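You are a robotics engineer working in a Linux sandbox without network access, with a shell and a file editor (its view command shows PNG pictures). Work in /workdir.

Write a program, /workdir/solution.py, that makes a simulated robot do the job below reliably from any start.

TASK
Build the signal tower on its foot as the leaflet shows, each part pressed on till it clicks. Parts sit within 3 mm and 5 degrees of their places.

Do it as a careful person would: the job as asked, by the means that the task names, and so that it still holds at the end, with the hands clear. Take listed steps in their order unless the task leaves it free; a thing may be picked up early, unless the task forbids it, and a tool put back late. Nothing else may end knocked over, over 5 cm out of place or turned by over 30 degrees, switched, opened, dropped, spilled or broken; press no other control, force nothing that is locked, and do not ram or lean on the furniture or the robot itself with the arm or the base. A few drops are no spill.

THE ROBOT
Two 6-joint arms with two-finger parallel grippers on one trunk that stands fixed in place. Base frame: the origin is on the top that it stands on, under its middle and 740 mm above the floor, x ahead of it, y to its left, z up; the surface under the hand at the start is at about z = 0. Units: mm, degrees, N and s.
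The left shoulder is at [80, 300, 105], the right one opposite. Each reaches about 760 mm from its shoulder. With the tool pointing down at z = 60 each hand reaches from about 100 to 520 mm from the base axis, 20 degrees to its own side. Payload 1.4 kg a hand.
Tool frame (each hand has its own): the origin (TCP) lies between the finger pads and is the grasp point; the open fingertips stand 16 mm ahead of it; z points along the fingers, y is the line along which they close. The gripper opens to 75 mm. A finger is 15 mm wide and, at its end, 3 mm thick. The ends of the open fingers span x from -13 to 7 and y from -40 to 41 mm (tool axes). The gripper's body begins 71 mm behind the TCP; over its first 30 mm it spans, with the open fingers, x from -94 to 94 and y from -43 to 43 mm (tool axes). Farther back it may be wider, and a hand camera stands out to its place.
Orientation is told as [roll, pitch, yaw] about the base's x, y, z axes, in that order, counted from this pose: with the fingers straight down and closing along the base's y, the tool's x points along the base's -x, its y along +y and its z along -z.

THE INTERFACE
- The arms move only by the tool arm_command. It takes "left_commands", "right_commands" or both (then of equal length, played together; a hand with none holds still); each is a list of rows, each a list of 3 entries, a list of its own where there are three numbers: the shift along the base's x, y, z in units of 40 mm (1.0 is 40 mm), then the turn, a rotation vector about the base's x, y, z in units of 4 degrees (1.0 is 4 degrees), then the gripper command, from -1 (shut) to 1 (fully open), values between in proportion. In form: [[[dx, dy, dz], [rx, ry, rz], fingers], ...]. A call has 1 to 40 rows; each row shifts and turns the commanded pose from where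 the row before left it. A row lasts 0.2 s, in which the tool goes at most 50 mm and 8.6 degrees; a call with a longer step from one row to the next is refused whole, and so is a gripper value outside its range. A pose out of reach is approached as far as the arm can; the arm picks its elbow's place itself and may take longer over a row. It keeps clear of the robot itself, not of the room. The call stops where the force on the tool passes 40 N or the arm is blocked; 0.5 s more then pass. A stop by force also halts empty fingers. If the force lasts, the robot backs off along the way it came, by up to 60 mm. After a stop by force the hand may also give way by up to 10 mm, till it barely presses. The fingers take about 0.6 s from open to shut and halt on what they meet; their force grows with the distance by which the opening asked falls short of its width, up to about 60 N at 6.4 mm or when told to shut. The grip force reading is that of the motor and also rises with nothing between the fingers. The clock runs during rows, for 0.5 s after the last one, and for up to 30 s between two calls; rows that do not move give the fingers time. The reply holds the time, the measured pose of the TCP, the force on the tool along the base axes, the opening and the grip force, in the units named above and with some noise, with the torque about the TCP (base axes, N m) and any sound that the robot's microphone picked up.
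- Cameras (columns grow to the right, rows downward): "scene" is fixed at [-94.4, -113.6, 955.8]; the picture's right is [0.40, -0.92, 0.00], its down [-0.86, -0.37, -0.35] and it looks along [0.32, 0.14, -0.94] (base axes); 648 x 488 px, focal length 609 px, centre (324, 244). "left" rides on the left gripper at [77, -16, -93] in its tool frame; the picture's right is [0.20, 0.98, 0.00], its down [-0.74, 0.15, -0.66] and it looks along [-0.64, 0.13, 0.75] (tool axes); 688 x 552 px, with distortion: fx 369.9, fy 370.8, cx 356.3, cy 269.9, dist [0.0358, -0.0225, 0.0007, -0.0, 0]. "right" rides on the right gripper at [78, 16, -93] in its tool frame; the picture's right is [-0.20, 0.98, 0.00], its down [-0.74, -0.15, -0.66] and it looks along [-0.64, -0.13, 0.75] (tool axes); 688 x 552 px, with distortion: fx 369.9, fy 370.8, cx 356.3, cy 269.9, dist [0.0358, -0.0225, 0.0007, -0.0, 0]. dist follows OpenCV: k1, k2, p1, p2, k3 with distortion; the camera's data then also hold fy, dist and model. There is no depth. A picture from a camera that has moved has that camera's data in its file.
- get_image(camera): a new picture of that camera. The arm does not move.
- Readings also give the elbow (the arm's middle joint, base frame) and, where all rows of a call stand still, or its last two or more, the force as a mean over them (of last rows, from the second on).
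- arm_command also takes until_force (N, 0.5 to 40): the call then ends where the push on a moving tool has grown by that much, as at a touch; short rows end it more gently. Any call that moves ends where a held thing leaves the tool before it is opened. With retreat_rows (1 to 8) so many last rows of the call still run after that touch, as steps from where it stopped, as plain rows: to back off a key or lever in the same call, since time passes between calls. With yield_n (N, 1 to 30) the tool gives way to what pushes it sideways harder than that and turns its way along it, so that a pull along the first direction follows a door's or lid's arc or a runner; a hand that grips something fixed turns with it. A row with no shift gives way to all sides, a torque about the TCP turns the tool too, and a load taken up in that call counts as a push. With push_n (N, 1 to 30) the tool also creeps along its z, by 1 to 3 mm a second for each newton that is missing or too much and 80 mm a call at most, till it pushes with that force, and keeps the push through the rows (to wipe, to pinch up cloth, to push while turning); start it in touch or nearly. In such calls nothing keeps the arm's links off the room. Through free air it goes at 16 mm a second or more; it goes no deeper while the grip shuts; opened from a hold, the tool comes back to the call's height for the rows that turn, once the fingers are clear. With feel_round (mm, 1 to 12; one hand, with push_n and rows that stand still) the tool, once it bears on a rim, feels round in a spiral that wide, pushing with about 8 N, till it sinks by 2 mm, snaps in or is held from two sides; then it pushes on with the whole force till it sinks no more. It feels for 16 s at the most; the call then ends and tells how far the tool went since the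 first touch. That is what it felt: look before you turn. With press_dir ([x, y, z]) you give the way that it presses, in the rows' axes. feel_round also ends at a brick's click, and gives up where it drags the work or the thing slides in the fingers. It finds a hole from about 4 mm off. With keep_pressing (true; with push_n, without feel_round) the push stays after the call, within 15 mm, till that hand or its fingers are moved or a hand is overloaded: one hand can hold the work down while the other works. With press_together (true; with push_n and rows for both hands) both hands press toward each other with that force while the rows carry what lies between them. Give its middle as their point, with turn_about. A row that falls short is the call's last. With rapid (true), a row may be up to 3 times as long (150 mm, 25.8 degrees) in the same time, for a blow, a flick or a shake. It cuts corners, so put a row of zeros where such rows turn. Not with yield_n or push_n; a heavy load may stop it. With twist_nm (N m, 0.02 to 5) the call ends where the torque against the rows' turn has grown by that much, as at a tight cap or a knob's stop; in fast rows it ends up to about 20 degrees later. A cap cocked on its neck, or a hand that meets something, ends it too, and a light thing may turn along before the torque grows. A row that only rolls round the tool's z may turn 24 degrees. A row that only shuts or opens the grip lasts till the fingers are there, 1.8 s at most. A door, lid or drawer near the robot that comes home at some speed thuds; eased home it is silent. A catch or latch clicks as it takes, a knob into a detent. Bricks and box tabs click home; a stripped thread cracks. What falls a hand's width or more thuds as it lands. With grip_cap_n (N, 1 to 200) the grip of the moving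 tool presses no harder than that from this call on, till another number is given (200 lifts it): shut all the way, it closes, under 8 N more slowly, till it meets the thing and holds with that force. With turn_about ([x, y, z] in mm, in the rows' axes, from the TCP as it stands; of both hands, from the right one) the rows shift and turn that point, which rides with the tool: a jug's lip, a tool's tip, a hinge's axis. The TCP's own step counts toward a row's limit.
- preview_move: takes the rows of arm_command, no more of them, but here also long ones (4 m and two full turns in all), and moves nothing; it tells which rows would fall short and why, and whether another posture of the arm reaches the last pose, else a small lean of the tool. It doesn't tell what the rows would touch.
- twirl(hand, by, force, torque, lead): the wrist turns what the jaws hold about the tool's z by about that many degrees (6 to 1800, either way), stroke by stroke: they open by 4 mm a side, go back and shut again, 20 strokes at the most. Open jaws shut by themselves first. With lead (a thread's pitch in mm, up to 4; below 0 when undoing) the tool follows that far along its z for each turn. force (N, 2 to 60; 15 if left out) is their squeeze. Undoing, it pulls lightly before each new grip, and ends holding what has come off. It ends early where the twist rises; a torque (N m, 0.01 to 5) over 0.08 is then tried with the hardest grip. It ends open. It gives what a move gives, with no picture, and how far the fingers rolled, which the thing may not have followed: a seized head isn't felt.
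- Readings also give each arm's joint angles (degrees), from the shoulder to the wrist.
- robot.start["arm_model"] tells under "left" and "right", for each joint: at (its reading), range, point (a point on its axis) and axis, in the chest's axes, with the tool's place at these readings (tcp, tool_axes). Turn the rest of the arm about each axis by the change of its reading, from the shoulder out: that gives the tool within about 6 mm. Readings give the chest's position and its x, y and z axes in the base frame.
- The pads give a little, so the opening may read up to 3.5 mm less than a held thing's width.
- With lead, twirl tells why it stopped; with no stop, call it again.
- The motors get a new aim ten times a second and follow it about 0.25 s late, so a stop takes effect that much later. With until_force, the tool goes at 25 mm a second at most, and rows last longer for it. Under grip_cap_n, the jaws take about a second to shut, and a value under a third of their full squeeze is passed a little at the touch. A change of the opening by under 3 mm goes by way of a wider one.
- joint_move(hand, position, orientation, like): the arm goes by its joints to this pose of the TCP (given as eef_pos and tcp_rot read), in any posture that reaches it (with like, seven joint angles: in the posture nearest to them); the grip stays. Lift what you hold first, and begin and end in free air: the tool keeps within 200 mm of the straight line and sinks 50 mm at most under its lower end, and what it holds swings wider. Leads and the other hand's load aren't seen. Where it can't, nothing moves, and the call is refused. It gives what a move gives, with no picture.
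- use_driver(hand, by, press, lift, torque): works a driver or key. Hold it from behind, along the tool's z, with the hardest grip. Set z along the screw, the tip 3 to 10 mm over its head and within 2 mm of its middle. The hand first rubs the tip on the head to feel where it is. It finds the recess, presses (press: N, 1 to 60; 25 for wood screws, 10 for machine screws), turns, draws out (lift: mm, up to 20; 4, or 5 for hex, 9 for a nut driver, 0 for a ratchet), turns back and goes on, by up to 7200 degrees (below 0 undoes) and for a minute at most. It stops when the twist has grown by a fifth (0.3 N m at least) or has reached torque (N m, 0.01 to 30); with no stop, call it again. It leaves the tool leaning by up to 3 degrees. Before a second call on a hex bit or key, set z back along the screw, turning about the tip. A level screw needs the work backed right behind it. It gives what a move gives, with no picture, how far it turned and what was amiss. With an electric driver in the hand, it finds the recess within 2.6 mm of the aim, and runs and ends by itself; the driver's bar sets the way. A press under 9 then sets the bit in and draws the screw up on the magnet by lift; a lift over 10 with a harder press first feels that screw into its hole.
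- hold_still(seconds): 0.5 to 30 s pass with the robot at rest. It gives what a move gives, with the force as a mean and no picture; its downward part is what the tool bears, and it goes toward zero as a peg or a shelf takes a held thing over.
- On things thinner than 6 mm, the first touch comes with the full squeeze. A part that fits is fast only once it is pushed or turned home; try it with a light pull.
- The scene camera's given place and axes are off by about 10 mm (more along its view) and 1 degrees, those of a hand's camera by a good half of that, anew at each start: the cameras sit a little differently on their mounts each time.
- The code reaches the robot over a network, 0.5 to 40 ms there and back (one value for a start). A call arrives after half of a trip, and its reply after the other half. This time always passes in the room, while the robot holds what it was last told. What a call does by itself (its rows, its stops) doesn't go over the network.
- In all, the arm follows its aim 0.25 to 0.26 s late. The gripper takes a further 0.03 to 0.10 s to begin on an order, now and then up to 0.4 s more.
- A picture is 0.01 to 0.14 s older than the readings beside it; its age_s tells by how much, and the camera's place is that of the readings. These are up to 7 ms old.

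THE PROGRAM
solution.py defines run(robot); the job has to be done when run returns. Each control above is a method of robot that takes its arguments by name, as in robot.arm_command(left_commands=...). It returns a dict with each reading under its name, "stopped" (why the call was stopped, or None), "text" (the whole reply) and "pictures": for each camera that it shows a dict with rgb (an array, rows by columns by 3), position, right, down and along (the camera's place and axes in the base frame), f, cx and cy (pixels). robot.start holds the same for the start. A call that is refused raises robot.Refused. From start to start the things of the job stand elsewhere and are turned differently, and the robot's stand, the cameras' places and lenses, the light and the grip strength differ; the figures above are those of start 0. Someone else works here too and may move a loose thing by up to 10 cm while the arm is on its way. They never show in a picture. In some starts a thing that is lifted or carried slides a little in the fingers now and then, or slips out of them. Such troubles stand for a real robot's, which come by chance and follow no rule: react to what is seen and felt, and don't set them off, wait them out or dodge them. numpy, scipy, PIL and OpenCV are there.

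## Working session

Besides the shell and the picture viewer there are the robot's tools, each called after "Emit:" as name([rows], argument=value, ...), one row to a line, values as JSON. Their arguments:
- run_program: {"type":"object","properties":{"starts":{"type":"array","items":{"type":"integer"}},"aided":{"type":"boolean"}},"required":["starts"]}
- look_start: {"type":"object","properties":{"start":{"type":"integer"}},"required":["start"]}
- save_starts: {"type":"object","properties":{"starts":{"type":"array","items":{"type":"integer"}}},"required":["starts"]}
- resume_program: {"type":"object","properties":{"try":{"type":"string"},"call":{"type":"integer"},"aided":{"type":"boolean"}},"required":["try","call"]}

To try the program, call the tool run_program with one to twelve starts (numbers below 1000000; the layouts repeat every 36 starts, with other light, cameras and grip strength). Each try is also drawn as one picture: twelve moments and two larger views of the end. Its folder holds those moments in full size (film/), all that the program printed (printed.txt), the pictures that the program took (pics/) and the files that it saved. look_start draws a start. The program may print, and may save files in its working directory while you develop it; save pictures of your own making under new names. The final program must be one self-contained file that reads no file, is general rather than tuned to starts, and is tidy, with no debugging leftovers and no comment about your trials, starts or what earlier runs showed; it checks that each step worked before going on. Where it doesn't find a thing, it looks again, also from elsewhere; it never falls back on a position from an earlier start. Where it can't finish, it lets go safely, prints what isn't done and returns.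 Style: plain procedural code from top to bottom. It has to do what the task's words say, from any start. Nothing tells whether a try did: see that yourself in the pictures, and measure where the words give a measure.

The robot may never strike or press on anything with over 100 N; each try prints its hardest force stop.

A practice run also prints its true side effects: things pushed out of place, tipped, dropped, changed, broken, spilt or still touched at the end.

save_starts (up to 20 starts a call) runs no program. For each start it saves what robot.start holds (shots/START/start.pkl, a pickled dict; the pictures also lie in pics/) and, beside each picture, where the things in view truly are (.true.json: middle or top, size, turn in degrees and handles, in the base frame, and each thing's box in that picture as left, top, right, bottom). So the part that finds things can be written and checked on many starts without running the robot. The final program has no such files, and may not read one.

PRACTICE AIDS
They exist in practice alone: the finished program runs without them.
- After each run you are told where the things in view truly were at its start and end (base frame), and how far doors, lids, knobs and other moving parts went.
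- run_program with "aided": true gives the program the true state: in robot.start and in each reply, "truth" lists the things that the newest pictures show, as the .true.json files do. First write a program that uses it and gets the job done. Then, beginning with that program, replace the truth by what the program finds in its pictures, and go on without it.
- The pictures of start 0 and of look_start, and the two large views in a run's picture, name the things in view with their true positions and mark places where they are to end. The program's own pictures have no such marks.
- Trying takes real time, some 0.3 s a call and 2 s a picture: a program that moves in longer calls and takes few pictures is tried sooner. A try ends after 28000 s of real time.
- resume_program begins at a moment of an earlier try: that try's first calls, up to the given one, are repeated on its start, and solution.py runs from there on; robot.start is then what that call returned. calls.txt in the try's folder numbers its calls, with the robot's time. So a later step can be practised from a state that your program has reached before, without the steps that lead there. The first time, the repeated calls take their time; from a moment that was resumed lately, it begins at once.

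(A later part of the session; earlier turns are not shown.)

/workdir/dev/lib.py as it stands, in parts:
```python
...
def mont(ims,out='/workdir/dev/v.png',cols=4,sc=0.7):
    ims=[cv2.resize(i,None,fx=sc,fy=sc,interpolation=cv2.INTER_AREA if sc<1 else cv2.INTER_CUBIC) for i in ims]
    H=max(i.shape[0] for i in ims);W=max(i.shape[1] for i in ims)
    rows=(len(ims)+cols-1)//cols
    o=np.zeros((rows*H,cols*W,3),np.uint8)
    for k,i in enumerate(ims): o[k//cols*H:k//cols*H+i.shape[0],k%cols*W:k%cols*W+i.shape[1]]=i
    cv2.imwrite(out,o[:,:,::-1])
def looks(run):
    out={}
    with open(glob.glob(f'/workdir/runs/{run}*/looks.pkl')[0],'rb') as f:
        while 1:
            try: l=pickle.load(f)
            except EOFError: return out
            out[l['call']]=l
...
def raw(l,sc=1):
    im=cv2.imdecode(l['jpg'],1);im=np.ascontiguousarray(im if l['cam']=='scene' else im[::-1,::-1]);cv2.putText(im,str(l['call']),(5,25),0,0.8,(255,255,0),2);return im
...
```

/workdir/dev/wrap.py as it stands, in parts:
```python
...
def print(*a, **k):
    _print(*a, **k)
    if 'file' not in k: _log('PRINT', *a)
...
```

```bash
cd /workdir && W=170 dev/lg 047_start234 14 104 'locate|pic|PARK' | cut -c1-170; grep -h -A3 "the white cap is not where\|green lens is not where\|base is not where\|yellow lens is not where" runs/047_*/log.txt | head -0
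```

```text
[14]    pic scene
[14] PICK right grey buzzer -17.0 -10
[14] TRAVEL right [165.2,-244.1,68.0] -17.0 -10
[14] PARK left
[15]    mv l 17 [81.4,375.8,85.2] > [257.3,370.3,189.7] [0.4,-20.3,19.8] F [-0.8,0.2,-2.6] g 75.0
[16]    mv r 6 [-108.0,65.0,-100.3] > [164.9,-234.9,90.3] [0.5,7.6,-17.6] F [-0.7,-1.3,0.6] g 75.0
[17]    pic right
[17]   locate (36, 6) share 0.60 6.3 d [-1.2,-11.7,-7.9] tilt [-1.0,1.2]
[17]   locate (16, 6) share 0.51 6.2 d [0.2,-0.6,-2.9] tilt [-0.9,1.8]
[17]   locate (16, 6) share 0.40 5.1 d [0.0,-0.4,8.5] tilt [-0.8,1.4]
[17]   locate (16, 6) share 0.53 6.3 d [1.6,-1.7,-12.5] tilt [-2.4,2.8]
[17]   locate (16, 6) share 0.65 4.1 d [0.7,-0.9,7.8] tilt [-1.1,1.0]
[17]   see_part grey buzzer [162.4,-253.8,0.0] err [3.5,-11.2,2.6] bend [-0.3,3.7,-0.4]
[18]    mv r 1 [-4.2,-8.3,0.0] > [159.7,-241.1,89.7] [-0.3,7.0,-17.7] F [0.9,1.1,0.0] g 75.0
[19]    mv r 3 [1.0,-2.1,-38.4] > [159.3,-244.2,51.6] [-0.3,6.0,-17.3] F [-0.5,1.1,1.4] g 75.0
[20]    pic right
[20]   locate (6, 2) share 0.01 1.5 d [-0.0,0.0,-0.0] tilt [-0.0,0.0]
[20] PRINT the grey buzzer is not where it was
[20] BACK_OFF
[21]    mv r 3 [0.0,0.0,0.0] > [159.2,-244.4,51.6] [-0.4,6.0,-17.3] F [0.7,0.4,0.7] g 75.0
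[22]    mv r 6 [0.0,0.0,50.0] > [159.0,-243.9,100.3] [-0.3,6.0,-17.1] F [1.2,0.3,-1.1] g 75.0
[22] STEP built 0 snaps 0 pops 0
[22] SEARCH ['black base']
[23]    pic scene
[23] PICK left black base 47.0 20
[23] TRAVEL left [241.7,306.4,68.0] 47.0 20
[23] PARK right
[24]    mv r 6 [111.0,-56.1,89.7] > [268.7,-299.3,189.8] [0.0,-19.9,-0.4] F [-2.2,0.6,-2.3] g 75.0
[25]    mv l 5 [-17.3,-80.0,-105.1] > [238.5,288.7,85.8] [-0.6,-19.2,46.7] F [1.4,-0.7,0.8] g 75.0
[26]    pic left
[26]   locate (36, 6) share 0.83 12.6 d [0.2,7.4,-3.0] tilt [0.7,-1.3]
[26]   locate (16, 6) share 0.55 7.9 d [0.1,-0.4,11.9] tilt [0.8,-1.0]
[26]   locate (16, 6) share 0.63 8.9 d [-0.3,0.1,-8.3] tilt [1.0,-1.0]
[26]   locate (16, 6) share 0.72 9.9 d [-0.4,-0.9,2.5] tilt [0.8,-0.7]
[26]   locate (16, 6) share 0.67 6.3 d [0.6,0.3,11.6] tilt [0.7,-0.3]
[26]   see_part black base [242.9,311.8,0.0] err [-3.5,11.2,1.6] bend [0.9,0.0,-0.3]
[27]    mv l 1 [3.3,7.0,0.0] > [241.6,295.9,85.2] [1.0,-19.8,47.3] F [-1.6,0.0,-0.8] g 75.0
[28]    mv l 3 [0.2,-0.2,-32.2] > [242.2,295.5,53.6] [0.9,-20.3,46.8] F [0.3,0.3,2.0] g 75.0
[29]    pic left
[29]   locate (6, 2) share 0.89 12.4 d [-0.3,0.2,0.4] tilt [0.1,0.0]
[29]   see_part black base [242.8,312.0,0.0] err [-3.5,11.2,1.2] bend [1.0,-0.1,-0.3]
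[30]    mv l 2 [-0.5,0.4,-27.3] > [241.9,297.0,26.1] [1.0,-20.3,46.5] F [0.3,-1.1,1.8] g 75.0
[31]    pic left
[31]   locate (6, 2) share 0.85 11.2 d [-0.2,0.4,-0.5] tilt [-0.0,0.1]
[31]   see_part black base [242.6,312.5,0.0] err [-3.5,11.2,1.8] bend [0.9,-0.2,-0.3]
[31] GRASP left black base [242.6,312.5,0.0] 6.9
[32]    mv l 1 [-0.4,-0.6,-5.3] > [241.8,296.8,21.8] [1.5,-19.9,46.4] F [-0.5,-0.4,0.7] g 75.0
[33]    mv l 3 [0.0,0.0,0.0] > [241.6,296.8,21.2] [1.3,-19.4,46.8] F [-0.4,-1.3,6.6] g 48.7
[34]    mv l 5 [0.0,0.0,68.0] > [242.3,297.0,86.8] [1.1,-19.5,46.8] F [-0.7,-0.8,-2.6] g 48.7
[35]    pic left
[35]   locate (4, 2.0) share 0.85 11.2 d [-0.0,0.5,1.4] tilt [-0.0,-0.1]
[35]   held [1.5,0.1,23.0] [-19.5,0.3]
[35] STEP built 0 snaps 0 pops 0
[35] MOUNT left -69.5
[35] TRAVEL left [181.1,-24.6,69.0] -69.5 19.9
[35] PARK right
[36]    mv l 20 [-60.1,-326.4,-3.9] > [181.6,-28.1,83.7] [1.2,-19.6,-69.7] F [-0.3,2.1,-0.9] g 48.7
[37]    pic left
[37]   locate (4, 2.0) share 0.88 11.7 d [-0.0,0.1,0.1] tilt [-0.1,-0.1]
[37]   held [1.6,0.1,22.9] [-19.6,0.3]
[37]   locate (30, 6) share 0.68 7.1 d [-2.5,0.6,4.1] tilt [1.0,0.6]
[37]   tower err [-2.0,9.9,-2.3] bend [-0.2,0.1,0.1] off [1.3,0.8,33.3] tilt [-0.9,-0.8]
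[38]    mv l 2 [-1.0,-0.5,-14.3] > [181.6,-29.2,70.6] [0.3,-20.0,-69.3] F [-0.9,-0.6,0.1] g 48.7
[39]    pic left
[39]   locate (4, 2.0) share 0.89 11.8 d [0.0,-0.0,-0.0] tilt [-0.0,-0.0]
[39]   held [1.5,0.1,23.0] [-19.6,0.3]
[39]   locate (4, 1.5) share 0.74 6.2 d [1.0,-0.4,-0.4] tilt [-0.0,-0.1]
[39]   tower err [-3.0,10.4,-1.9] bend [-0.1,-0.0,0.1] off [0.1,-0.1,20.6] tilt [-0.2,-0.0]
[40]    mv l 1 [-0.1,0.1,-7.6] > [181.1,-29.3,63.0] [0.3,-20.1,-69.4] F [0.6,-1.2,0.5] g 48.7
[41]    pic left
[41]   locate (4, 2.0) share 0.88 11.7 d [-0.0,0.0,0.0] tilt [-0.0,-0.0]
[41]   held [1.5,0.1,22.9] [-19.6,0.3]
[41]   locate (4, 1.5) share 0.75 5.9 d [-0.5,-0.1,-0.5] tilt [0.0,-0.0]
[41]   tower err [-2.6,10.5,-1.4] bend [-0.1,-0.1,0.1] off [0.0,-0.2,13.5] tilt [-0.2,0.1]
[42]    mv l 1 [-0.0,0.2,-6.0] > [181.2,-28.6,57.4] [0.3,-20.0,-69.3] F [0.6,-0.4,0.2] g 48.7
[43]    pic left
[43]   locate (4, 2.0) share 0.87 11.6 d [0.0,-0.1,-0.0] tilt [-0.0,0.0]
[43]   held [1.5,0.2,23.0] [-19.6,0.2]
[43]   locate (4, 1.5) share 0.80 5.8 d [0.3,-0.2,0.4] tilt [0.0,-0.0]
[43]   tower err [-2.9,10.7,-1.8] bend [-0.2,-0.1,0.1] off [-0.1,0.7,7.4] tilt [-0.2,0.0]
[44]    mv l 3 [0.0,0.0,0.0] > [181.1,-28.5,56.5] [0.0,-20.0,-69.4] F [-0.3,-1.5,0.4] g 49.1
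[45]    mv l 3 [0.0,0.0,0.0] > [180.8,-29.4,56.5] [0.0,-20.2,-69.4] F [0.2,-0.7,1.7] g 53.1
[46]    mv l 3 [0.0,0.0,0.0] > [181.0,-29.9,56.8] [0.0,-20.2,-69.5] F [-1.0,1.6,0.0] g 66.1
[46] STEP built 1 snaps 0 pops 0
[46] FASTEN left
[46] SEE_TOP left 0
[47]    mv l 4 [1.8,-2.5,27.0] > [182.9,-33.0,82.9] [0.0,-20.4,-69.4] F [-0.3,-0.1,-1.5] g 66.1
[48]    mv l 3 [0.0,0.0,0.0] > [182.7,-32.5,82.9] [0.0,-20.4,-69.4] F [0.4,-0.6,-1.0] g 0.0
[49]    pic left
[49]   locate (12, 6.0) share 0.88 13.3 d [-0.6,1.0,2.1] tilt [0.3,0.3]
[49]   locate (8, 1.5) share 0.74 6.7 d [-0.3,0.2,0.2] tilt [0.1,0.1]
[49]   tower err [-2.6,10.3,-2.0] bend [-0.3,-0.0,0.1] 
[49] PRESS left [180.9,-23.7,57.9]
[50]    mv l 1 [0.6,-1.0,-0.9] > [183.1,-32.7,82.8] [0.0,-20.4,-69.3] F [-1.3,2.0,-1.0] g 0.0
[51]    mv l 3 [0.0,0.0,-4.3] > [183.4,-32.9,79.3] [0.0,-20.4,-69.3] F [-0.3,-1.5,0.2] g 0.0
[51] PUSH left 26 0
[52]    mv l 3 [-1.4,3.6,-1.9] > [183.0,-31.3,77.9] [0.1,-19.9,-69.5] F [1.1,-2.8,1.2] g 0.0
[53]    mv l 3 [-1.4,3.6,-1.9] > [182.1,-29.7,76.7] [-0.1,-19.4,-69.5] F [0.2,-1.2,1.6] g 0.0 heard: snap
[54]    mv l 5 [2.7,-7.3,5.9] > [182.8,-32.1,79.6] [-0.1,-20.0,-69.5] F [-0.1,-0.2,-0.7] g 0.0
[55]    mv l 4 [0.0,0.0,12.0] > [183.8,-33.8,91.5] [-0.1,-20.3,-69.5] F [0.0,-0.2,-1.4] g 0.0
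[55] STEP built 1 snaps 1 pops 0
[55] SEARCH ['green lamp']
[56]    pic scene
[56] PICK right grey buzzer -60.4 0
[56] TRAVEL right [191.8,-336.4,68.0] -60.4 0
[56] PARK left
[57]    mv l 18 [73.5,405.6,98.5] > [257.7,371.6,192.0] [0.0,-20.5,20.4] F [-1.1,-0.1,-0.6] g 0.0
[58]    mv r 11 [-81.5,-24.8,-107.9] > [188.7,-324.1,83.7] [-0.6,-3.4,-59.9] F [1.9,0.8,0.8] g 75.0
[59]    pic right
[59]   locate (36, 6) share 0.59 6.0 d [-0.6,-19.9,1.0] tilt [-0.4,-1.9]
[59]   locate (16, 6) share 0.46 5.7 d [0.0,-1.4,-3.4] tilt [-0.2,-0.7]
[59]   locate (16, 6) share 0.47 4.9 d [0.2,-2.5,7.6] tilt [-0.5,-0.1]
[59]   locate (16, 6) share 0.45 5.3 d [0.8,-0.1,-10.3] tilt [-1.4,-1.4]
[59]   locate (16, 6) share 0.46 3.3 d [0.3,-3.3,4.4] tilt [0.0,-0.3]
[59]   see_part grey buzzer [190.6,-359.1,0.0] err [3.5,-11.2,0.9] bend [1.0,2.2,-0.4]
[59] PRINT the grey buzzer has been moved
[59] BACK_OFF
[60]    mv r 3 [0.0,0.0,0.0] > [188.6,-324.4,83.1] [-0.6,-3.4,-60.0] F [1.5,-0.1,0.2] g 75.0
[61]    mv r 6 [0.0,0.0,50.0] > [188.5,-324.2,132.3] [-0.4,-3.6,-60.1] F [-1.7,1.0,-1.4] g 75.0
[61] STEP built 1 snaps 1 pops 0
[61] SEARCH ['green lamp']
[62]    pic scene
[62] PICK right grey buzzer -60.4 -10
[62] TRAVEL right [191.7,-336.4,68.0] -60.4 -10
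[62] PARK left
[63]    mv r 2 [0.7,-2.7,-48.3] > [189.1,-328.3,84.8] [0.6,7.6,-61.3] F [0.1,0.3,1.4] g 75.0
[64]    pic right
[64]   locate (36, 6) share 0.56 5.5 d [-4.3,-21.8,-2.1] tilt [0.3,0.4]
[64]   locate (16, 6) share 0.50 6.1 d [0.1,-1.0,-3.6] tilt [0.2,0.2]
[64]   locate (16, 6) share 0.47 5.5 d [0.2,-1.6,7.6] tilt [0.2,0.6]
[64]   locate (16, 6) share 0.48 5.4 d [-0.3,0.6,-10.2] tilt [0.7,-1.1]
[64]   locate (16, 6) share 0.76 4.2 d [0.2,-0.9,8.7] tilt [-0.2,1.6]
[64] PRINT the grey buzzer is not where it was
[64] BACK_OFF
[65]    mv r 3 [0.0,0.0,0.0] > [188.9,-328.3,84.7] [0.6,7.6,-61.3] F [0.3,0.8,0.9] g 75.0
[66]    mv r 6 [0.0,0.0,50.0] > [189.5,-328.2,132.9] [0.6,7.7,-61.2] F [-0.3,0.5,-1.9] g 75.0
[66] STEP built 1 snaps 1 pops 0
[66] SEARCH ['green lamp']
[67]    pic scene
[67] PICK right grey buzzer -83.9 -10
[67] TRAVEL right [185.3,-355.6,68.0] -83.9 -10
[67] PARK left
[68]    mv r 4 [-7.5,-18.2,-48.9] > [180.6,-346.3,85.1] [1.0,7.6,-83.7] F [1.0,-0.9,0.8] g 75.0
[69]    pic right
[69]   locate (36, 6) share 0.54 5.6 d [1.1,-5.4,-2.6] tilt [-0.2,0.1]
[69] PRINT the grey buzzer is not where it was
[69] BACK_OFF
[70]    mv r 3 [0.0,0.0,0.0] > [180.5,-346.2,85.0] [1.0,7.6,-83.7] F [0.6,-1.6,0.7] g 75.0
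[71]    mv r 6 [0.0,0.0,50.0] > [181.7,-346.6,133.9] [1.1,7.5,-83.9] F [-0.5,0.2,-2.1] g 75.0
[71] STEP built 1 snaps 1 pops 0
[71] SEARCH ['green lamp']
[72]    pic scene
[72] PICK right grey buzzer -55.1 -20
[72] TRAVEL right [184.9,-358.5,68.0] -55.1 -20
[72] PARK left
[73]    mv r 6 [2.5,-4.7,-50.5] > [183.7,-351.0,85.2] [0.5,18.0,-56.4] F [1.4,-1.0,0.8] g 75.0
[74]    pic right
[74]   locate (36, 6) share 0.57 5.5 d [0.7,-1.2,-5.4] tilt [-0.1,0.6]
[74]   locate (16, 6) share 0.50 5.4 d [0.0,0.4,-1.5] tilt [-0.2,0.0]
[74]   locate (16, 6) share 0.46 5.1 d [-0.1,-0.0,9.6] tilt [0.1,0.5]
[74]   locate (16, 6) share 0.48 5.2 d [-0.1,0.2,-9.0] tilt [-0.0,0.6]
[74]   locate (16, 6) share 0.63 3.5 d [-0.1,-0.4,8.5] tilt [-0.0,0.2]
[74]   see_part grey buzzer [185.4,-358.8,0.0] err [3.5,-11.2,6.3] bend [0.8,2.8,-0.5]
[75]    mv r 3 [1.0,-0.7,-38.2] > [184.5,-351.0,47.3] [0.8,17.5,-55.3] F [0.1,-2.2,0.8] g 75.0
[76]    pic right
[76]   locate (6, 2) share 0.62 5.7 d [-0.7,-0.1,0.3] tilt [0.0,0.0]
[76]   see_part grey buzzer [184.8,-358.8,0.0] err [3.5,-11.2,5.9] bend [0.7,2.8,-0.5]
[77]    mv r 2 [-0.5,-0.7,-26.0] > [183.9,-351.3,21.8] [0.8,17.1,-55.3] F [0.2,-0.7,0.2] g 75.0
[78]    pic right
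[78]   locate (6, 2) share 0.63 5.8 d [0.6,-1.2,0.9] tilt [0.2,0.1]
[78]   see_part grey buzzer [185.5,-359.9,0.0] err [3.5,-11.2,5.0] bend [0.5,2.8,-0.5]
[78] GRASP right grey buzzer [185.5,-359.9,0.0] 5.9
[79]    mv r 1 [0.8,-1.5,-4.6] > [184.5,-353.1,16.4] [0.4,17.4,-55.5] F [-1.1,0.9,0.2] g 75.0
[80]    mv r 3 [0.0,0.0,0.0] > [184.7,-353.1,16.7] [0.5,17.3,-55.6] F [-0.1,-1.2,0.0] g 48.5
[81]    mv r 5 [0.0,0.0,68.0] > [186.2,-354.5,82.5] [0.3,17.1,-55.8] F [0.5,0.7,-2.0] g 48.5
[82]    pic right
[82]   locate (4, 2.0) share 0.61 6.4 d [-0.5,-0.2,-0.0] tilt [-0.0,-0.0]
[82]   locate (16, 12) share 0.61 6.4 d [-0.5,-0.2,-0.0] tilt [-0.0,0.0]
[82]   held [-2.6,-0.1,21.9] [19.8,0.0]
[82] STEP built 1 snaps 1 pops 0
[82] PUT_DOWN right [220.0,180.0,0.0] 191.6
[82] TRAVEL right [220.0,180.0,72.0] 191.6 -20.2
[82] PARK left
[83]    mv r 40 [64.1,513.5,12.8] > [248.3,159.5,97.1] [-5.1,15.0,172.2] F [-1.3,-6.2,-1.8] g 48.5
[84]    mv r 3 [-38.7,31.2,-12.0] > [209.6,190.6,84.7] [-0.1,17.3,-169.2] F [-0.2,-6.8,-1.2] g 48.5
[85]    pic right
[85]   locate (4, 2.0) share 0.63 8.1 d [0.3,-0.0,0.3] tilt [-0.4,-0.0]
[85]   locate (16, 12) share 0.67 8.2 d [0.5,0.1,0.4] tilt [-0.7,-0.4]
[85]   held [-2.2,-0.0,21.7] [19.4,-0.0]
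[86]    mv r 8 [1.6,-0.7,-56.6] > [210.6,190.5,38.5] [0.0,17.3,-169.2] F [-0.2,-0.7,1.6] g 48.5 right hand out of reach, approached as far as the arm can: row 8 (row 8: t
[86] PRINT [86] right hand out of reach, approached as far as the arm can: row 8 (row 8: the arm would meet the robot's body; short by 7.0 mm and 0.0 degrees)
[86] PRINT the right arm stopped: out of reach
[86] BACK_OFF
[87]    mv r 6 [0.0,0.0,50.0] > [211.1,190.4,86.4] [-0.1,17.3,-169.2] F [0.0,-4.3,-1.6] g 48.5
[87] STEP built 1 snaps 1 pops 0
[87] PUT_DOWN right [240.0,-300.0,0.0] 0.0
[87] TRAVEL right [240.0,-300.0,72.0] 0.0 -19.8
[87] PARK left
[88]    mv r 37 [30.2,-479.2,-3.1] > [244.1,-288.7,82.0] [0.4,16.8,-0.4] F [2.3,0.9,-0.4] g 48.5
[89]    pic right
[89]   locate (4, 2.0) share 0.58 7.0 d [-0.3,0.0,0.1] tilt [0.5,-0.1]
[89]   locate (16, 12) share 0.59 7.3 d [-0.5,0.1,0.3] tilt [1.1,-0.2]
[89]   held [-1.9,-0.0,21.7] [19.0,-0.1]
[90]    mv r 7 [-2.1,-0.1,-54.0] > [240.7,-289.5,31.1] [0.5,17.0,-0.4] F [-0.7,0.2,0.3] g 48.5
[91]    mv r 2 [0.9,0.5,-2.1] > [241.3,-289.3,27.6] [0.5,17.1,-0.3] F [-0.9,0.2,1.5] g 48.5
[92]    mv r 2 [0.8,0.4,-10.6] > [243.1,-288.9,17.4] [0.5,17.0,-0.2] F [-0.4,-0.9,1.1] g 48.5
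[93]    mv r 3 [0.0,0.0,0.0] > [242.1,-288.6,16.6] [0.5,17.0,-0.1] F [1.3,-0.7,0.5] g 48.7
[94]    mv r 3 [0.0,0.0,0.0] > [242.3,-289.2,16.4] [0.8,17.0,-0.5] F [-1.2,0.5,1.2] g 52.7
[95]    mv r 3 [0.0,0.0,0.0] > [242.4,-288.6,16.7] [0.7,17.0,-0.4] F [0.3,0.5,-0.9] g 65.7
[96]    mv r 5 [0.0,0.0,68.0] > [242.1,-288.8,84.0] [0.7,17.0,-0.4] F [-0.5,-0.1,-1.7] g 65.7
[97]    pic right
[97]   locate (16, 6) share 0.52 5.6 d [0.0,-0.7,-0.6] tilt [-1.5,0.2]
[97] PRINT the grey buzzer is not where it was
[97] BACK_OFF
[98]    mv r 3 [0.0,0.0,0.0] > [242.6,-288.9,84.2] [0.7,17.0,-0.4] F [0.3,-0.5,-1.4] g 74.8
[99]    mv r 6 [0.0,0.0,50.0] > [242.2,-289.1,124.9] [0.7,17.0,-0.4] F [-0.4,0.7,-1.5] g 74.8 right hand out of reach, approached as far as the arm can: row 6 (row 6: joi
[99] PRINT [99] right hand out of reach, approached as far as the arm can: row 6 (row 6: joint 4 at its end (1 is at the shoulder); short by 8.0 mm and 0.0 degrees)
[99] STEP built 1 snaps 1 pops 0
[99] SEARCH ['green lamp']
[100]    pic scene
[100] PICK right green lamp 181.1 10
[100] TRAVEL right [-15.7,-174.7,68.0] 181.1 10
[100] PARK left
[101]    mv r 32 [-257.4,125.6,-45.4] > [-15.9,-163.7,81.8] [0.7,-12.7,-179.6] F [1.0,0.9,0.4] g 74.8
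[102]    pic right
[102]   locate (36, 6) share 0.67 7.6 d [-19.2,6.3,8.6] tilt [-0.8,-3.2]
[102]   locate (16, 6) share 0.49 5.4 d [0.3,-0.6,-10.4] tilt [0.3,-1.0]
[102]   locate (16, 6) share 0.46 5.0 d [3.6,-2.1,-15.0] tilt [-0.6,-0.4]
[102]   locate (16, 6) share 0.60 5.8 d [0.3,0.3,-9.5] tilt [-0.5,-2.6]
[102]   locate (16, 6) share 0.63 4.7 d [-1.0,-0.1,-1.3] tilt [-0.2,-0.3]
[102]   see_part green lamp [-36.0,-172.8,0.0] err [3.5,-11.2,-3.7] bend [-2.6,1.9,0.1]
[102] PRINT the green lamp has been moved
[102] BACK_OFF
[103]    mv r 3 [0.0,0.0,0.0] > [-16.0,-163.9,81.7] [0.8,-12.7,-179.5] F [-0.2,-1.2,1.3] g 74.8
[104]    mv r 6 [0.0,0.0,50.0] > [-16.2,-162.1,130.9] [0.6,-12.8,-179.3] F [0.5,-1.6,-1.3] g 74.8
[104] STEP built 1 snaps 1 pops 0
[104] SEARCH ['green lamp']
```

```bash
cd /workdir && W=170 dev/lg 047_start227 205 242 'PARK' | cut -c1-150
```

```text
[205]    pic right
[205]   locate (4, 2.0) share 0.80 11.0 d [-0.0,-0.1,0.0] tilt [0.0,0.1]
[205]   held [-0.9,-0.1,19.2] [-10.2,0.2]
[205]   locate (4, 1.5) share 0.76 9.0 d [0.0,-0.1,-0.0] tilt [0.1,0.0]
[205]   tower err [-2.9,-8.2,-0.9] bend [-1.2,1.6,0.4] off [0.2,-0.3,13.9] tilt [0.2,-0.0]
[206]    mv r 1 [-0.2,0.3,-6.4] > [232.4,-124.0,165.9] [-0.9,-11.8,45.1] F [1.6,0.9,1.4] g 49.0
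[207]    pic right
[207]   locate (4, 2.0) share 0.82 11.6 d [-0.2,-0.1,0.1] tilt [0.3,0.1]
[207]   held [-0.7,-0.1,19.1] [-10.5,0.1]
[207]   locate (4, 1.5) share 0.74 8.6 d [-0.4,0.3,-0.1] tilt [0.1,-0.1]
[207]   tower err [-2.6,-8.4,-0.9] bend [-1.1,1.6,0.4] off [-0.0,-0.4,8.4] tilt [0.4,0.1]
[208]    mv r 3 [0.0,0.0,0.0] > [232.4,-123.6,165.8] [-1.4,-11.9,45.4] F [1.8,1.1,0.1] g 49.0
[209]    mv r 3 [0.0,0.0,0.0] > [233.5,-124.2,166.0] [-1.3,-11.8,45.2] F [-0.8,-0.9,-1.1] g 52.9
[210]    mv r 3 [0.0,0.0,0.0] > [232.5,-124.4,165.7] [-1.4,-12.1,45.3] F [1.2,1.8,1.1] g 66.0
[210] STEP built 6 snaps 5 pops 0
[210] FASTEN right
[210] SEE_TOP right 0
[211]    mv r 5 [2.6,3.6,38.4] > [235.1,-120.3,204.2] [-1.3,-12.4,45.5] F [-1.5,-2.3,-3.1] g 66.0
[212]    mv r 3 [0.0,0.0,0.0] > [235.2,-119.8,204.5] [-1.5,-12.0,45.6] F [1.8,1.2,0.8] g 0.0
[213]    pic right
[213]   locate (12, 6.0) share 0.75 10.4 d [-0.4,-0.0,0.8] tilt [-0.2,-0.1]
[213]   locate (8, 1.5) share 0.48 5.3 d [-1.1,-1.2,-4.7] tilt [0.0,-0.0]
[213]   locate (20.0, 6) share 0.63 7.6 d [-0.7,-0.6,-9.7] tilt [-0.5,-0.2]
[213]   tower err [-1.3,-7.6,8.8] bend [-1.3,2.1,0.4] 
[214]    mv r 3 [0.0,0.0,0.0] > [235.5,-120.0,204.4] [-1.5,-12.0,45.5] F [-0.1,-0.2,0.2] g 74.8
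[215]    mv r 1 [-3.9,-3.8,0.0] > [232.1,-123.6,204.3] [-1.4,-12.0,45.4] F [2.1,1.8,1.2] g 74.8
[215] GRASP right red lamp [233.0,-128.6,149.5] 7.2
[216]    mv r 5 [-0.5,-0.2,-39.9] > [230.7,-124.7,164.6] [-1.5,-11.8,45.3] F [2.2,3.0,1.8] g 74.8
[217]    mv r 1 [0.6,0.7,-0.1] > [230.4,-124.3,164.5] [-1.5,-11.8,45.4] F [-0.5,-0.5,0.5] g 74.8
[218]    mv r 1 [0.8,0.4,-0.0] > [231.2,-124.5,164.4] [-1.5,-11.8,45.3] F [-1.5,-1.8,-1.2] g 74.8
[219]    mv r 3 [0.0,0.0,0.0] > [232.1,-123.3,164.3] [-1.5,-11.9,45.4] F [-0.2,-1.1,-0.3] g 48.5
[220]    mv r 9 [0.0,0.0,25.0] > [232.5,-122.8,190.1] [-1.5,-12.1,45.5] F [-0.8,-1.9,-1.8] g 48.5
[220] PRINT the red lamp did not sit right
[220] BACK_OFF
[220] STEP built 5 snaps 5 pops 0
[220] MOUNT right 67.2
[220] TRAVEL right [232.7,-129.2,173.0] 67.2 10.0
[221]    mv r 4 [-0.1,-2.4,-9.3] > [233.2,-126.1,180.5] [-1.5,-12.0,67.1] F [0.6,1.5,2.0] g 48.5
[222]    pic right
[222]   locate (4, 2.0) share 0.80 11.3 d [0.1,-0.7,0.2] tilt [0.1,0.2]
[222]   held [-0.0,-0.0,23.8] [-10.1,-0.2]
[222]   locate (30, 6) share 0.69 8.3 d [0.6,2.2,9.4] tilt [-0.2,1.0]
[222]   tower err [-1.8,-10.5,-0.7] bend [-1.9,1.3,0.5] off [0.4,-3.3,18.3] tilt [0.4,-0.8]
[223]    mv r 1 [-0.4,3.3,-4.3] > [232.2,-123.2,177.0] [-1.6,-12.1,67.6] F [-0.3,-0.9,1.4] g 48.5
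[224]    pic right
[224]   locate (4, 2.0) share 0.79 11.2 d [-0.1,-0.2,0.1] tilt [0.0,0.1]
[224]   held [0.2,-0.0,23.7] [-10.3,-0.2]
[224]   locate (4, 1.5) share 0.71 8.3 d [-0.1,0.4,0.3] tilt [-0.0,0.1]
[224]   tower err [-1.6,-10.9,-1.0] bend [-1.9,1.2,0.6] off [-0.5,-0.9,14.7] tilt [0.4,-0.7]
[225]    mv r 1 [0.5,0.9,-7.2] > [233.0,-121.5,170.3] [-1.5,-12.1,67.6] F [0.6,-1.0,2.1] g 48.5
[226]    mv r 1 [-0.2,-0.5,-0.3] > [232.7,-121.9,169.3] [-1.5,-11.9,67.6] F [1.3,-0.9,1.4] g 48.5
[227]    pic right
[227]   locate (4, 2.0) share 0.82 11.6 d [-0.1,-0.2,0.1] tilt [0.1,0.1]
[227]   held [0.3,-0.0,23.6] [-10.4,-0.2]
[227]   locate (4, 1.5) share 0.68 7.7 d [-0.2,0.0,0.2] tilt [-0.0,-0.0]
[227]   tower err [-1.4,-11.0,-1.2] bend [-1.9,1.3,0.6] off [0.0,0.1,6.9] tilt [0.6,-0.5]
[228]    mv r 3 [0.0,0.0,0.0] > [233.2,-121.9,169.0] [-1.4,-11.8,67.5] F [-1.0,-1.5,-1.1] g 48.8
[229]    mv r 3 [0.0,0.0,0.0] > [233.1,-122.0,169.1] [-1.4,-11.8,67.5] F [0.3,0.2,-0.6] g 52.7
[230]    mv r 3 [0.0,0.0,0.0] > [233.1,-122.0,169.1] [-1.4,-11.8,67.5] F [-0.4,0.0,0.0] g 65.8
[230] STEP built 6 snaps 5 pops 0
[230] FASTEN right
[230] SEE_TOP right 0
[231]    mv r 5 [1.1,3.6,35.4] > [233.9,-117.8,204.0] [-1.4,-12.0,67.8] F [-1.0,-1.4,-1.9] g 65.8
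[232]    mv r 3 [0.0,0.0,0.0] > [234.0,-118.0,204.0] [-1.4,-12.1,67.6] F [-0.1,0.0,1.2] g 0.0
[233]    pic right
[233]   locate (12, 6.0) share 0.78 10.2 d [0.2,-1.2,0.7] tilt [0.0,-0.2]
[233]   locate (8, 1.5) share 0.45 4.9 d [-0.4,-2.5,-3.0] tilt [-0.2,0.1]
[233]   locate (20.0, 6) share 0.65 7.1 d [-0.2,-1.5,-9.3] tilt [-0.5,-0.5]
[233]   tower err [-0.5,-8.8,8.1] bend [-2.2,1.9,0.6] 
[234]    mv r 3 [0.0,0.0,0.0] > [234.2,-118.2,204.0] [-1.4,-12.1,67.5] F [0.3,0.1,-0.1] g 74.8
[235]    mv r 1 [-1.7,-5.5,0.0] > [231.9,-122.9,204.0] [-1.4,-12.1,67.3] F [1.3,2.3,1.3] g 74.8
[235] GRASP right red lamp [233.2,-128.7,149.0] 7.2
[236]    mv r 5 [0.6,-0.8,-39.3] > [231.5,-125.1,164.5] [-1.4,-11.8,67.2] F [0.8,2.2,1.4] g 74.8
[237]    mv r 1 [0.7,1.0,0.1] > [232.0,-124.6,164.3] [-1.4,-11.8,67.2] F [-1.7,-1.1,-1.5] g 74.8
[238]    mv r 3 [0.0,0.0,0.0] > [232.9,-124.3,164.4] [-1.3,-11.9,67.3] F [1.1,1.2,1.1] g 48.5
[239]    mv r 9 [0.0,0.0,25.0] > [233.5,-123.7,189.5] [-1.5,-12.3,67.8] F [-1.8,-1.3,-1.6] g 48.5
[239] PRINT the red lamp did not sit right
[239] BACK_OFF
[239] STEP built 5 snaps 5 pops 0
[239] MOUNT right 22.2
[239] TRAVEL right [232.7,-129.2,173.0] 22.2 10.3
[240]    mv r 8 [-4.0,1.8,-8.0] > [228.5,-121.3,182.5] [-1.9,-11.9,23.3] F [0.4,0.2,1.1] g 48.5
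[241]    pic right
[241]   locate (4, 2.0) share 0.82 11.3 d [0.1,-0.0,-0.1] tilt [0.2,0.0]
[241]   held [-0.9,-0.2,24.0] [-10.5,0.5]
[241]   locate (30, 6) share 0.80 10.1 d [1.2,-0.9,9.3] tilt [0.8,-1.6]
[241]   tower err [-2.3,-6.7,-1.4] bend [-0.5,1.8,0.3] off [-1.5,2.5,19.7] tilt [-0.3,1.8]
[242]    mv r 1 [1.6,-3.2,-5.7] > [230.7,-125.2,175.7] [-0.5,-12.3,22.2] F [1.2,1.9,1.1] g 48.5
```

```bash
cd /workdir && cat > dev/t74.py <<'EOF'
exec(open('/workdir/dev/lib.py').read())
ims=[]
for a in sys.argv[1:]:
    run,cs=a.split(':');L=looks(run)
    for c in cs.split(','): ims.append(raw(L[int(c)]))
mont(ims,cols=4,sc=0.68)
EOF
python3 dev/t74.py 047_start234:20,69,97 047_start227:213,82 047_start219:312 047_start232:17 047_start240:248; for a in 227:82 219:312 232:17 240:248 240:198; do c=${a#*:}; W=130 dev/lg 047_start${a%:*} $c $c 'PARK' | head -8| cut -c1-200; done; W=130 dev/lg 047_start240 190 204 'PARK| mv ' | cut -c1-130
```

```text
[82]    pic right
[82]   locate (6, 2) share 0.03 1.5 d [-0.1,1.1,1.6] tilt [-0.0,0.0]
[82] PRINT the green lens is not where it was
[82] BACK_OFF
[312]    pic right
[312]   locate (6, 2) share 0.00 0.9 d [-0.0,0.0,0.0] tilt [0.0,-0.0]
[312] PRINT the white cap is not where it was
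[312] BACK_OFF
[17]    pic right
[17]   locate (36, 6) share 0.23 3.2 d [-23.8,18.4,25.3] tilt [-0.1,1.2]
[17] PRINT the black base is not where it was
[17] BACK_OFF
[248]    pic right
[248]   locate (36, 6) share 0.11 2.4 d [-2.2,-0.3,-7.4] tilt [0.1,-0.3]
[248] PRINT the yellow lens is not where it was
[248] BACK_OFF
[198]    mv l 3 [0.0,0.0,0.0] > [276.9,90.6,152.7] [-0.2,24.5,71.4] F [-0.7,-0.1,-1.1] g 74.6
[190]    mv l 1 [0.3,0.4,-0.5] > [275.5,87.8,117.6] [-0.2,24.7,71.4] F [-0.7,1.1,2.9] g 48.7
[191]    pic left
[191]   locate (4, 2.0) share 0.78 11.3 d [0.0,-0.1,0.1] tilt [-0.0,0.0]
[191]   held [-1.8,0.0,20.6] [19.2,0.3]
[191]   locate (4, 1.5) share 0.69 6.7 d [0.7,-0.0,-0.7] tilt [-0.1,0.0]
[191]   tower err [4.5,2.6,5.7] bend [-1.6,-5.1,3.3] off [-0.2,-0.3,9.4] tilt [-0.1,0.1]
[192]    mv l 3 [0.0,0.0,0.0] > [275.7,87.4,117.6] [-0.3,24.7,71.4] F [-2.3,0.3,2.3] g 49.0
[193]    mv l 3 [0.0,0.0,0.0] > [275.0,87.9,116.8] [-0.1,24.6,71.4] F [-0.9,0.7,1.5] g 52.9
[194]    mv l 3 [0.0,0.0,0.0] > [276.0,89.3,115.4] [0.2,24.6,71.7] F [-0.9,1.1,1.0] g 65.9
[194] STEP built 4 snaps 3 pops 0
[194] FASTEN left
[194] SEE_TOP left 0
[195]    mv l 5 [1.0,1.8,35.9] > [278.1,91.1,151.5] [0.0,24.6,71.6] F [1.1,-1.0,-0.6] g 65.9
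[196]    mv l 3 [0.0,0.0,0.0] > [277.0,90.2,153.5] [-0.1,25.0,71.6] F [1.2,0.0,0.9] g 0.0
[197]    pic left
[197]   locate (12, 6.0) share 0.75 9.9 d [2.1,-1.3,7.3] tilt [-3.0,1.4]
[197]   locate (8, 1.5) share 0.91 7.2 d [-1.9,2.0,-0.4] tilt [0.1,-0.1]
[197]   tower err [6.2,0.7,6.2] bend [-1.5,-5.0,3.3] 
[198]    mv l 3 [0.0,0.0,0.0] > [276.9,90.6,152.7] [-0.2,24.5,71.4] F [-0.7,-0.1,-1.1] g 74.6
[199]    mv l 1 [0.3,-4.2,0.0] > [276.3,85.9,152.3] [0.0,24.5,71.2] F [-1.3,1.2,-0.2] g 74.6
[199] GRASP left yellow lamp [282.1,82.6,102.8] 7.2
[200]    mv l 5 [0.9,0.5,-32.2] > [279.3,86.7,118.8] [-0.1,24.6,71.7] F [1.4,-0.4,1.3] g 74.6
[201]    mv l 2 [-1.5,-0.2,0.9] > [278.3,85.7,119.5] [-0.2,24.6,71.5] F [0.7,0.2,0.0] g 74.6
[202]    mv l 1 [-0.8,0.5,0.4] > [278.0,86.1,120.2] [-0.4,24.6,71.4] F [2.2,-0.4,0.2] g 74.6
[203]    mv l 3 [0.0,0.0,0.0] > [277.4,87.0,120.1] [-0.4,24.6,71.6] F [1.0,-0.8,-0.1] g 48.2
[204]    mv l 9 [0.0,0.0,25.0] > [277.1,87.7,145.5] [-0.3,24.6,71.7] F [-0.9,0.0,-1.7] g 48.2
[204] PRINT the yellow lamp did not sit right
[204] BACK_OFF
[204] STEP built 3 snaps 3 pops 0
[204] MOUNT left -164.5
[204] TRAVEL left [278.2,85.9,129.0] -164.5 -19.4
[204] PARK right
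```

View /workdir/dev/v.png

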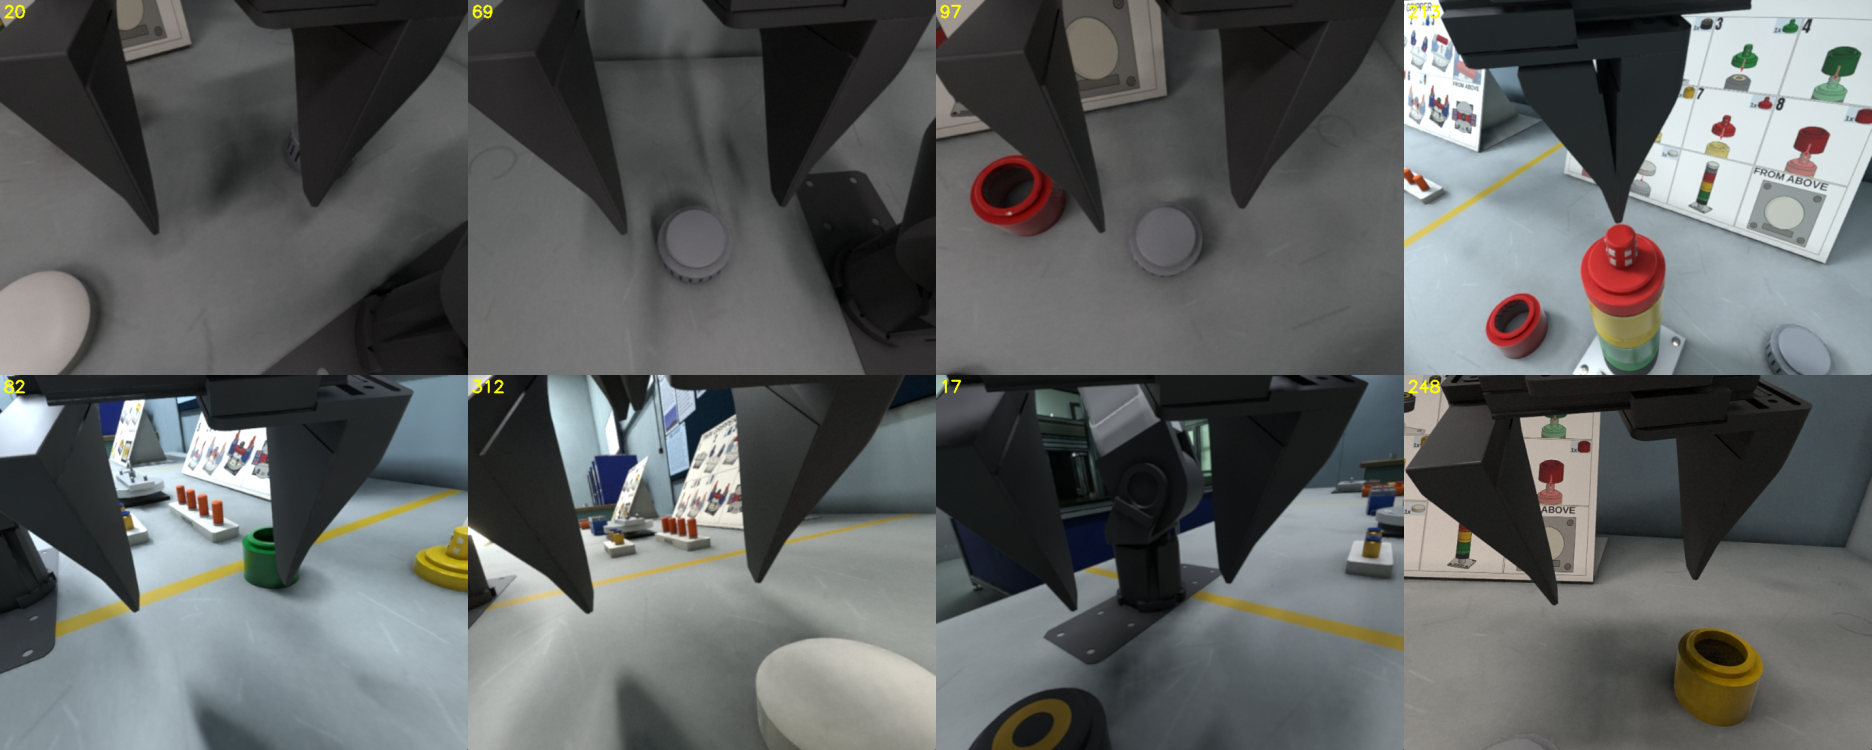

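```bash
cd /workdir && cat > dev/t75.py <<'EOF'
import re,glob,json,numpy as np
rows=[]
for r in sorted(glob.glob('runs/04[27]_*')):
    t=open(r+'/log.txt').read()
    for m in re.finditer(r'STEP built (\d+).*\n.*FASTEN.*\n\[(\d+)\] SEE_TOP((?:.*\n)+?).*(PRESS|GRASP|PRINT)',t):
        L=[(float(s),json.loads(d),json.loads(k)) for s,d,k in re.findall(r'share (\S+) \S+ d (\S+) tilt (\S+)',m[3])]
        if len(L)<2: continue
        a,b=L[0],L[-1]
        rows.append((r[-3:],int(m[2]),int(m[1]),m[4],a[0],np.hypot(*a[1][:2]),a[1][2]+1,np.hypot(*a[2]),b[0],np.hypot(*b[1][:2]),b[1][2],np.hypot(*np.subtract(a[1],b[1])[:2])))
A=np.array([x[4:] for x in rows if x[3]=='PRESS'])
print(len(A),'cols: share, xy, z, tilt, tshare, txy, tz, relxy');print(np.percentile(A,[0,2,50,90,98,100],axis=0).round(2))
for x in rows:
    if x[3]!='PRESS' or x[5]>3 or x[6]>4.5 or x[7]>3 or abs(x[10])>2.5: print(x[:4],np.round(x[4:],2))
EOF
python3 dev/t75.py
```

```text
199 cols: share, xy, z, tilt, tshare, txy, tz, relxy
[[ 0.72  0.    0.2   0.    0.55  0.   -1.6   0.  ]
 [ 0.73  0.14  0.6   0.1   0.6   0.1  -1.1   0.14]
 [ 0.83  0.85  1.6   0.45  0.76  0.73  0.    0.58]
 [ 0.87  1.75  2.5   1.    0.88  1.56  0.7   1.12]
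 [ 0.9   2.31  3.1   1.35  0.93  2.21  1.61  1.7 ]
 [ 0.93  5.1   6.    2.44  0.97  4.97  3.1   2.02]]
('156', 66, 2, 'PRESS') [0.73 0.94 4.8  0.41 0.89 0.5  0.1  0.51]
('205', 100, 1, 'PRESS') [0.87 5.1  3.6  2.44 0.63 4.97 0.9  1.06]
('215', 56, 1, 'PRESS') [0.8  0.6  1.5  0.61 0.74 1.86 3.1  1.42]
('215', 243, 7, 'GRASP') [ 0.44 10.03  2.1   2.32  0.93  1.66  0.3   8.43]
('227', 210, 6, 'GRASP') [ 0.75  0.4   1.8   0.22  0.63  0.92 -9.7   0.67]
('227', 230, 6, 'GRASP') [ 0.78  1.22  1.7   0.2   0.65  1.51 -9.3   0.5 ]
('240', 194, 4, 'GRASP') [ 0.75  2.47  8.3   3.31  0.91  2.76 -0.4   5.19]
('240', 235, 4, 'PRESS') [0.79 2.6  6.   1.04 0.96 0.94 0.6  1.9 ]
```

```bash
cd /workdir && cat dev/slides.py; python3 dev/slides.py 04 2>&1 | tail -40; grep -l "slipped" runs/*/log.txt; for f in $(grep -l "slipped" runs/04*/log.txt); do echo $f; grep -B14 -m1 "slipped" $f | grep -v "locate\|pic" | cut -c1-220; done
```

```text
import re,glob,sys,numpy as np
for d in sorted(sum((glob.glob(f'runs/{a}*') for a in sys.argv[1:]),[])):
    last=None;out=[]
    for ln in open(d+'/log.txt'):
        if 'GRASP' in ln: last=None
        m=re.match(r'\[(\d+)\]\s+held (\S+) (\S+)',ln)
        if m:
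            x=np.array(eval(m[2])+eval(m[3]))
            if last is not None and (np.linalg.norm(x[:3]-last[:3])>1.3 or np.linalg.norm(x[3:]-last[3:])>2): out.append(f'{m[1]}:{(x-last).round(1).tolist()}')
            last=x
        if 'slipped' in ln or 'thud' in ln: out.append(ln[:60])
    print(d,*out)
runs/040_start120
runs/041_start112
runs/042_start148 47:[0.7, 0.0, 4.5, 2.3, 0.2]
runs/042_start156
runs/042_start162
runs/042_start180
runs/042_start200 [314] PRINT the white cap slipped out of the fingers

runs/042_start202 [268]    mv r 22 [-11.3,-113.9,170.1] > [261.5,26.4,176.6] [ [268] PRINT [268] heard: thud stopped in row 12 (right hand) [268] PRINT the white cap slipped out of the fingers

runs/042_start203
runs/042_start204
runs/042_start205
runs/042_start206 48:[0.4, -0.1, 3.5, 2.8, 0.4] 112:[2.0, -0.1, 5.4, 0.4, 0.3]
runs/042_start214
runs/042_start215 258:[4.0, -1.8, -4.0, -1.1, -4.9]
runs/043_start205
runs/044_start205
runs/045_start215
runs/046_start215
runs/047_start219 181:[2.2, 0.3, 1.9, 0.1, 0.1] 248:[1.5, 0.0, 2.5, -0.6, 0.1]
runs/047_start225
runs/047_start227
runs/047_start230 153:[1.3, 0.0, 3.8, -0.7, 0.3]
runs/047_start231
runs/047_start232
runs/047_start234
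runs/047_start235
runs/047_start237
runs/047_start240
runs/047_start247
runs/047_start249
runs/048_start225
runs/049_start225
runs/042_start200/log.txt
runs/042_start202/log.txt
runs/042_start200/log.txt
[307]   see_part white cap [170.4,-41.1,0.0] err [-3.1,-8.4,-4.9] bend [0.7,0.2,-0.4]
[308]    mv r 3 [-4.4,2.2,-38.4] > [165.4,-38.3,45.5] [0.9,-35.0,35.6] F [0.3,-0.9,1.9] g 74.9
[309]   see_part white cap [169.9,-40.2,0.0] err [-3.1,-8.4,-4.9] bend [0.8,0.2,-0.4]
[310]    mv r 2 [-0.9,0.3,-17.6] > [164.6,-39.5,28.5] [1.0,-35.4,35.3] F [0.9,-2.2,0.1] g 74.9
[311]   see_part white cap [169.7,-39.6,0.0] err [-3.1,-8.4,-4.7] bend [0.7,0.3,-0.3]
[311] GRASP right white cap [169.7,-39.6,0.0]
[312]    mv r 1 [-0.3,2.1,-5.8] > [164.7,-37.2,22.8] [0.9,-35.1,35.1] F [1.3,-0.5,2.2] g 74.9
[313]    mv r 3 [0.0,0.0,0.0] > [165.2,-36.0,22.8] [0.9,-35.2,34.8] F [-0.1,-1.5,-0.1] g 48.6
[314]    mv r 5 [0.0,0.0,68.0] > [165.2,-35.8,90.6] [1.2,-35.3,34.7] F [0.1,-1.5,-0.5] g 0.0 stopped in row 5 (right hand): the held thing left the tool; the commanded pose is now the measured one
[314] PRINT [314] stopped in row 5 (right hand): the held thing left the tool; the commanded pose is now the measured one
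[314] PRINT the white cap slipped out of the fingers
runs/042_start202/log.txt
[263]   see_part white cap [300.0,-20.5,0.0] err [2.8,2.1,-2.1] bend [0.5,-0.7,-0.0]
[263] GRASP right white cap [300.0,-20.5,0.0]
[264]    mv r 1 [0.2,0.4,-7.0] > [287.2,-18.4,20.0] [0.2,-34.5,-25.6] F [-0.8,0.0,0.4] g 75.0
[265]    mv r 3 [0.0,0.0,0.0] > [287.6,-17.6,19.8] [0.7,-34.5,-25.8] F [0.7,2.6,3.4] g 48.4
[266]    mv r 5 [0.0,0.0,68.0] > [286.9,-18.1,83.9] [0.1,-34.4,-25.3] F [0.3,0.1,-1.6] g 48.4
[267]   held [1.3,-0.4,20.1] [-32.8,0.1]
[267] STEP built 8 snaps 8 pops 1
[267] MOUNT right 37.9
[267] TRAVEL right [286.8,-123.4,238.5] 37.9 34.9
[267] PARK left
[268]    mv r 22 [-11.3,-113.9,170.1] > [261.5,26.4,176.6] [2.4,-25.8,28.7] F [0.0,0.7,1.6] g 0.0 heard: thud stopped in row 12 (right hand): the held thing left the tool; the commanded pose is now the measured one
[268] PRINT [268] heard: thud stopped in row 12 (right hand): the held thing left the tool; the commanded pose is now the measured one
[268] PRINT the white cap slipped out of the fingers
```

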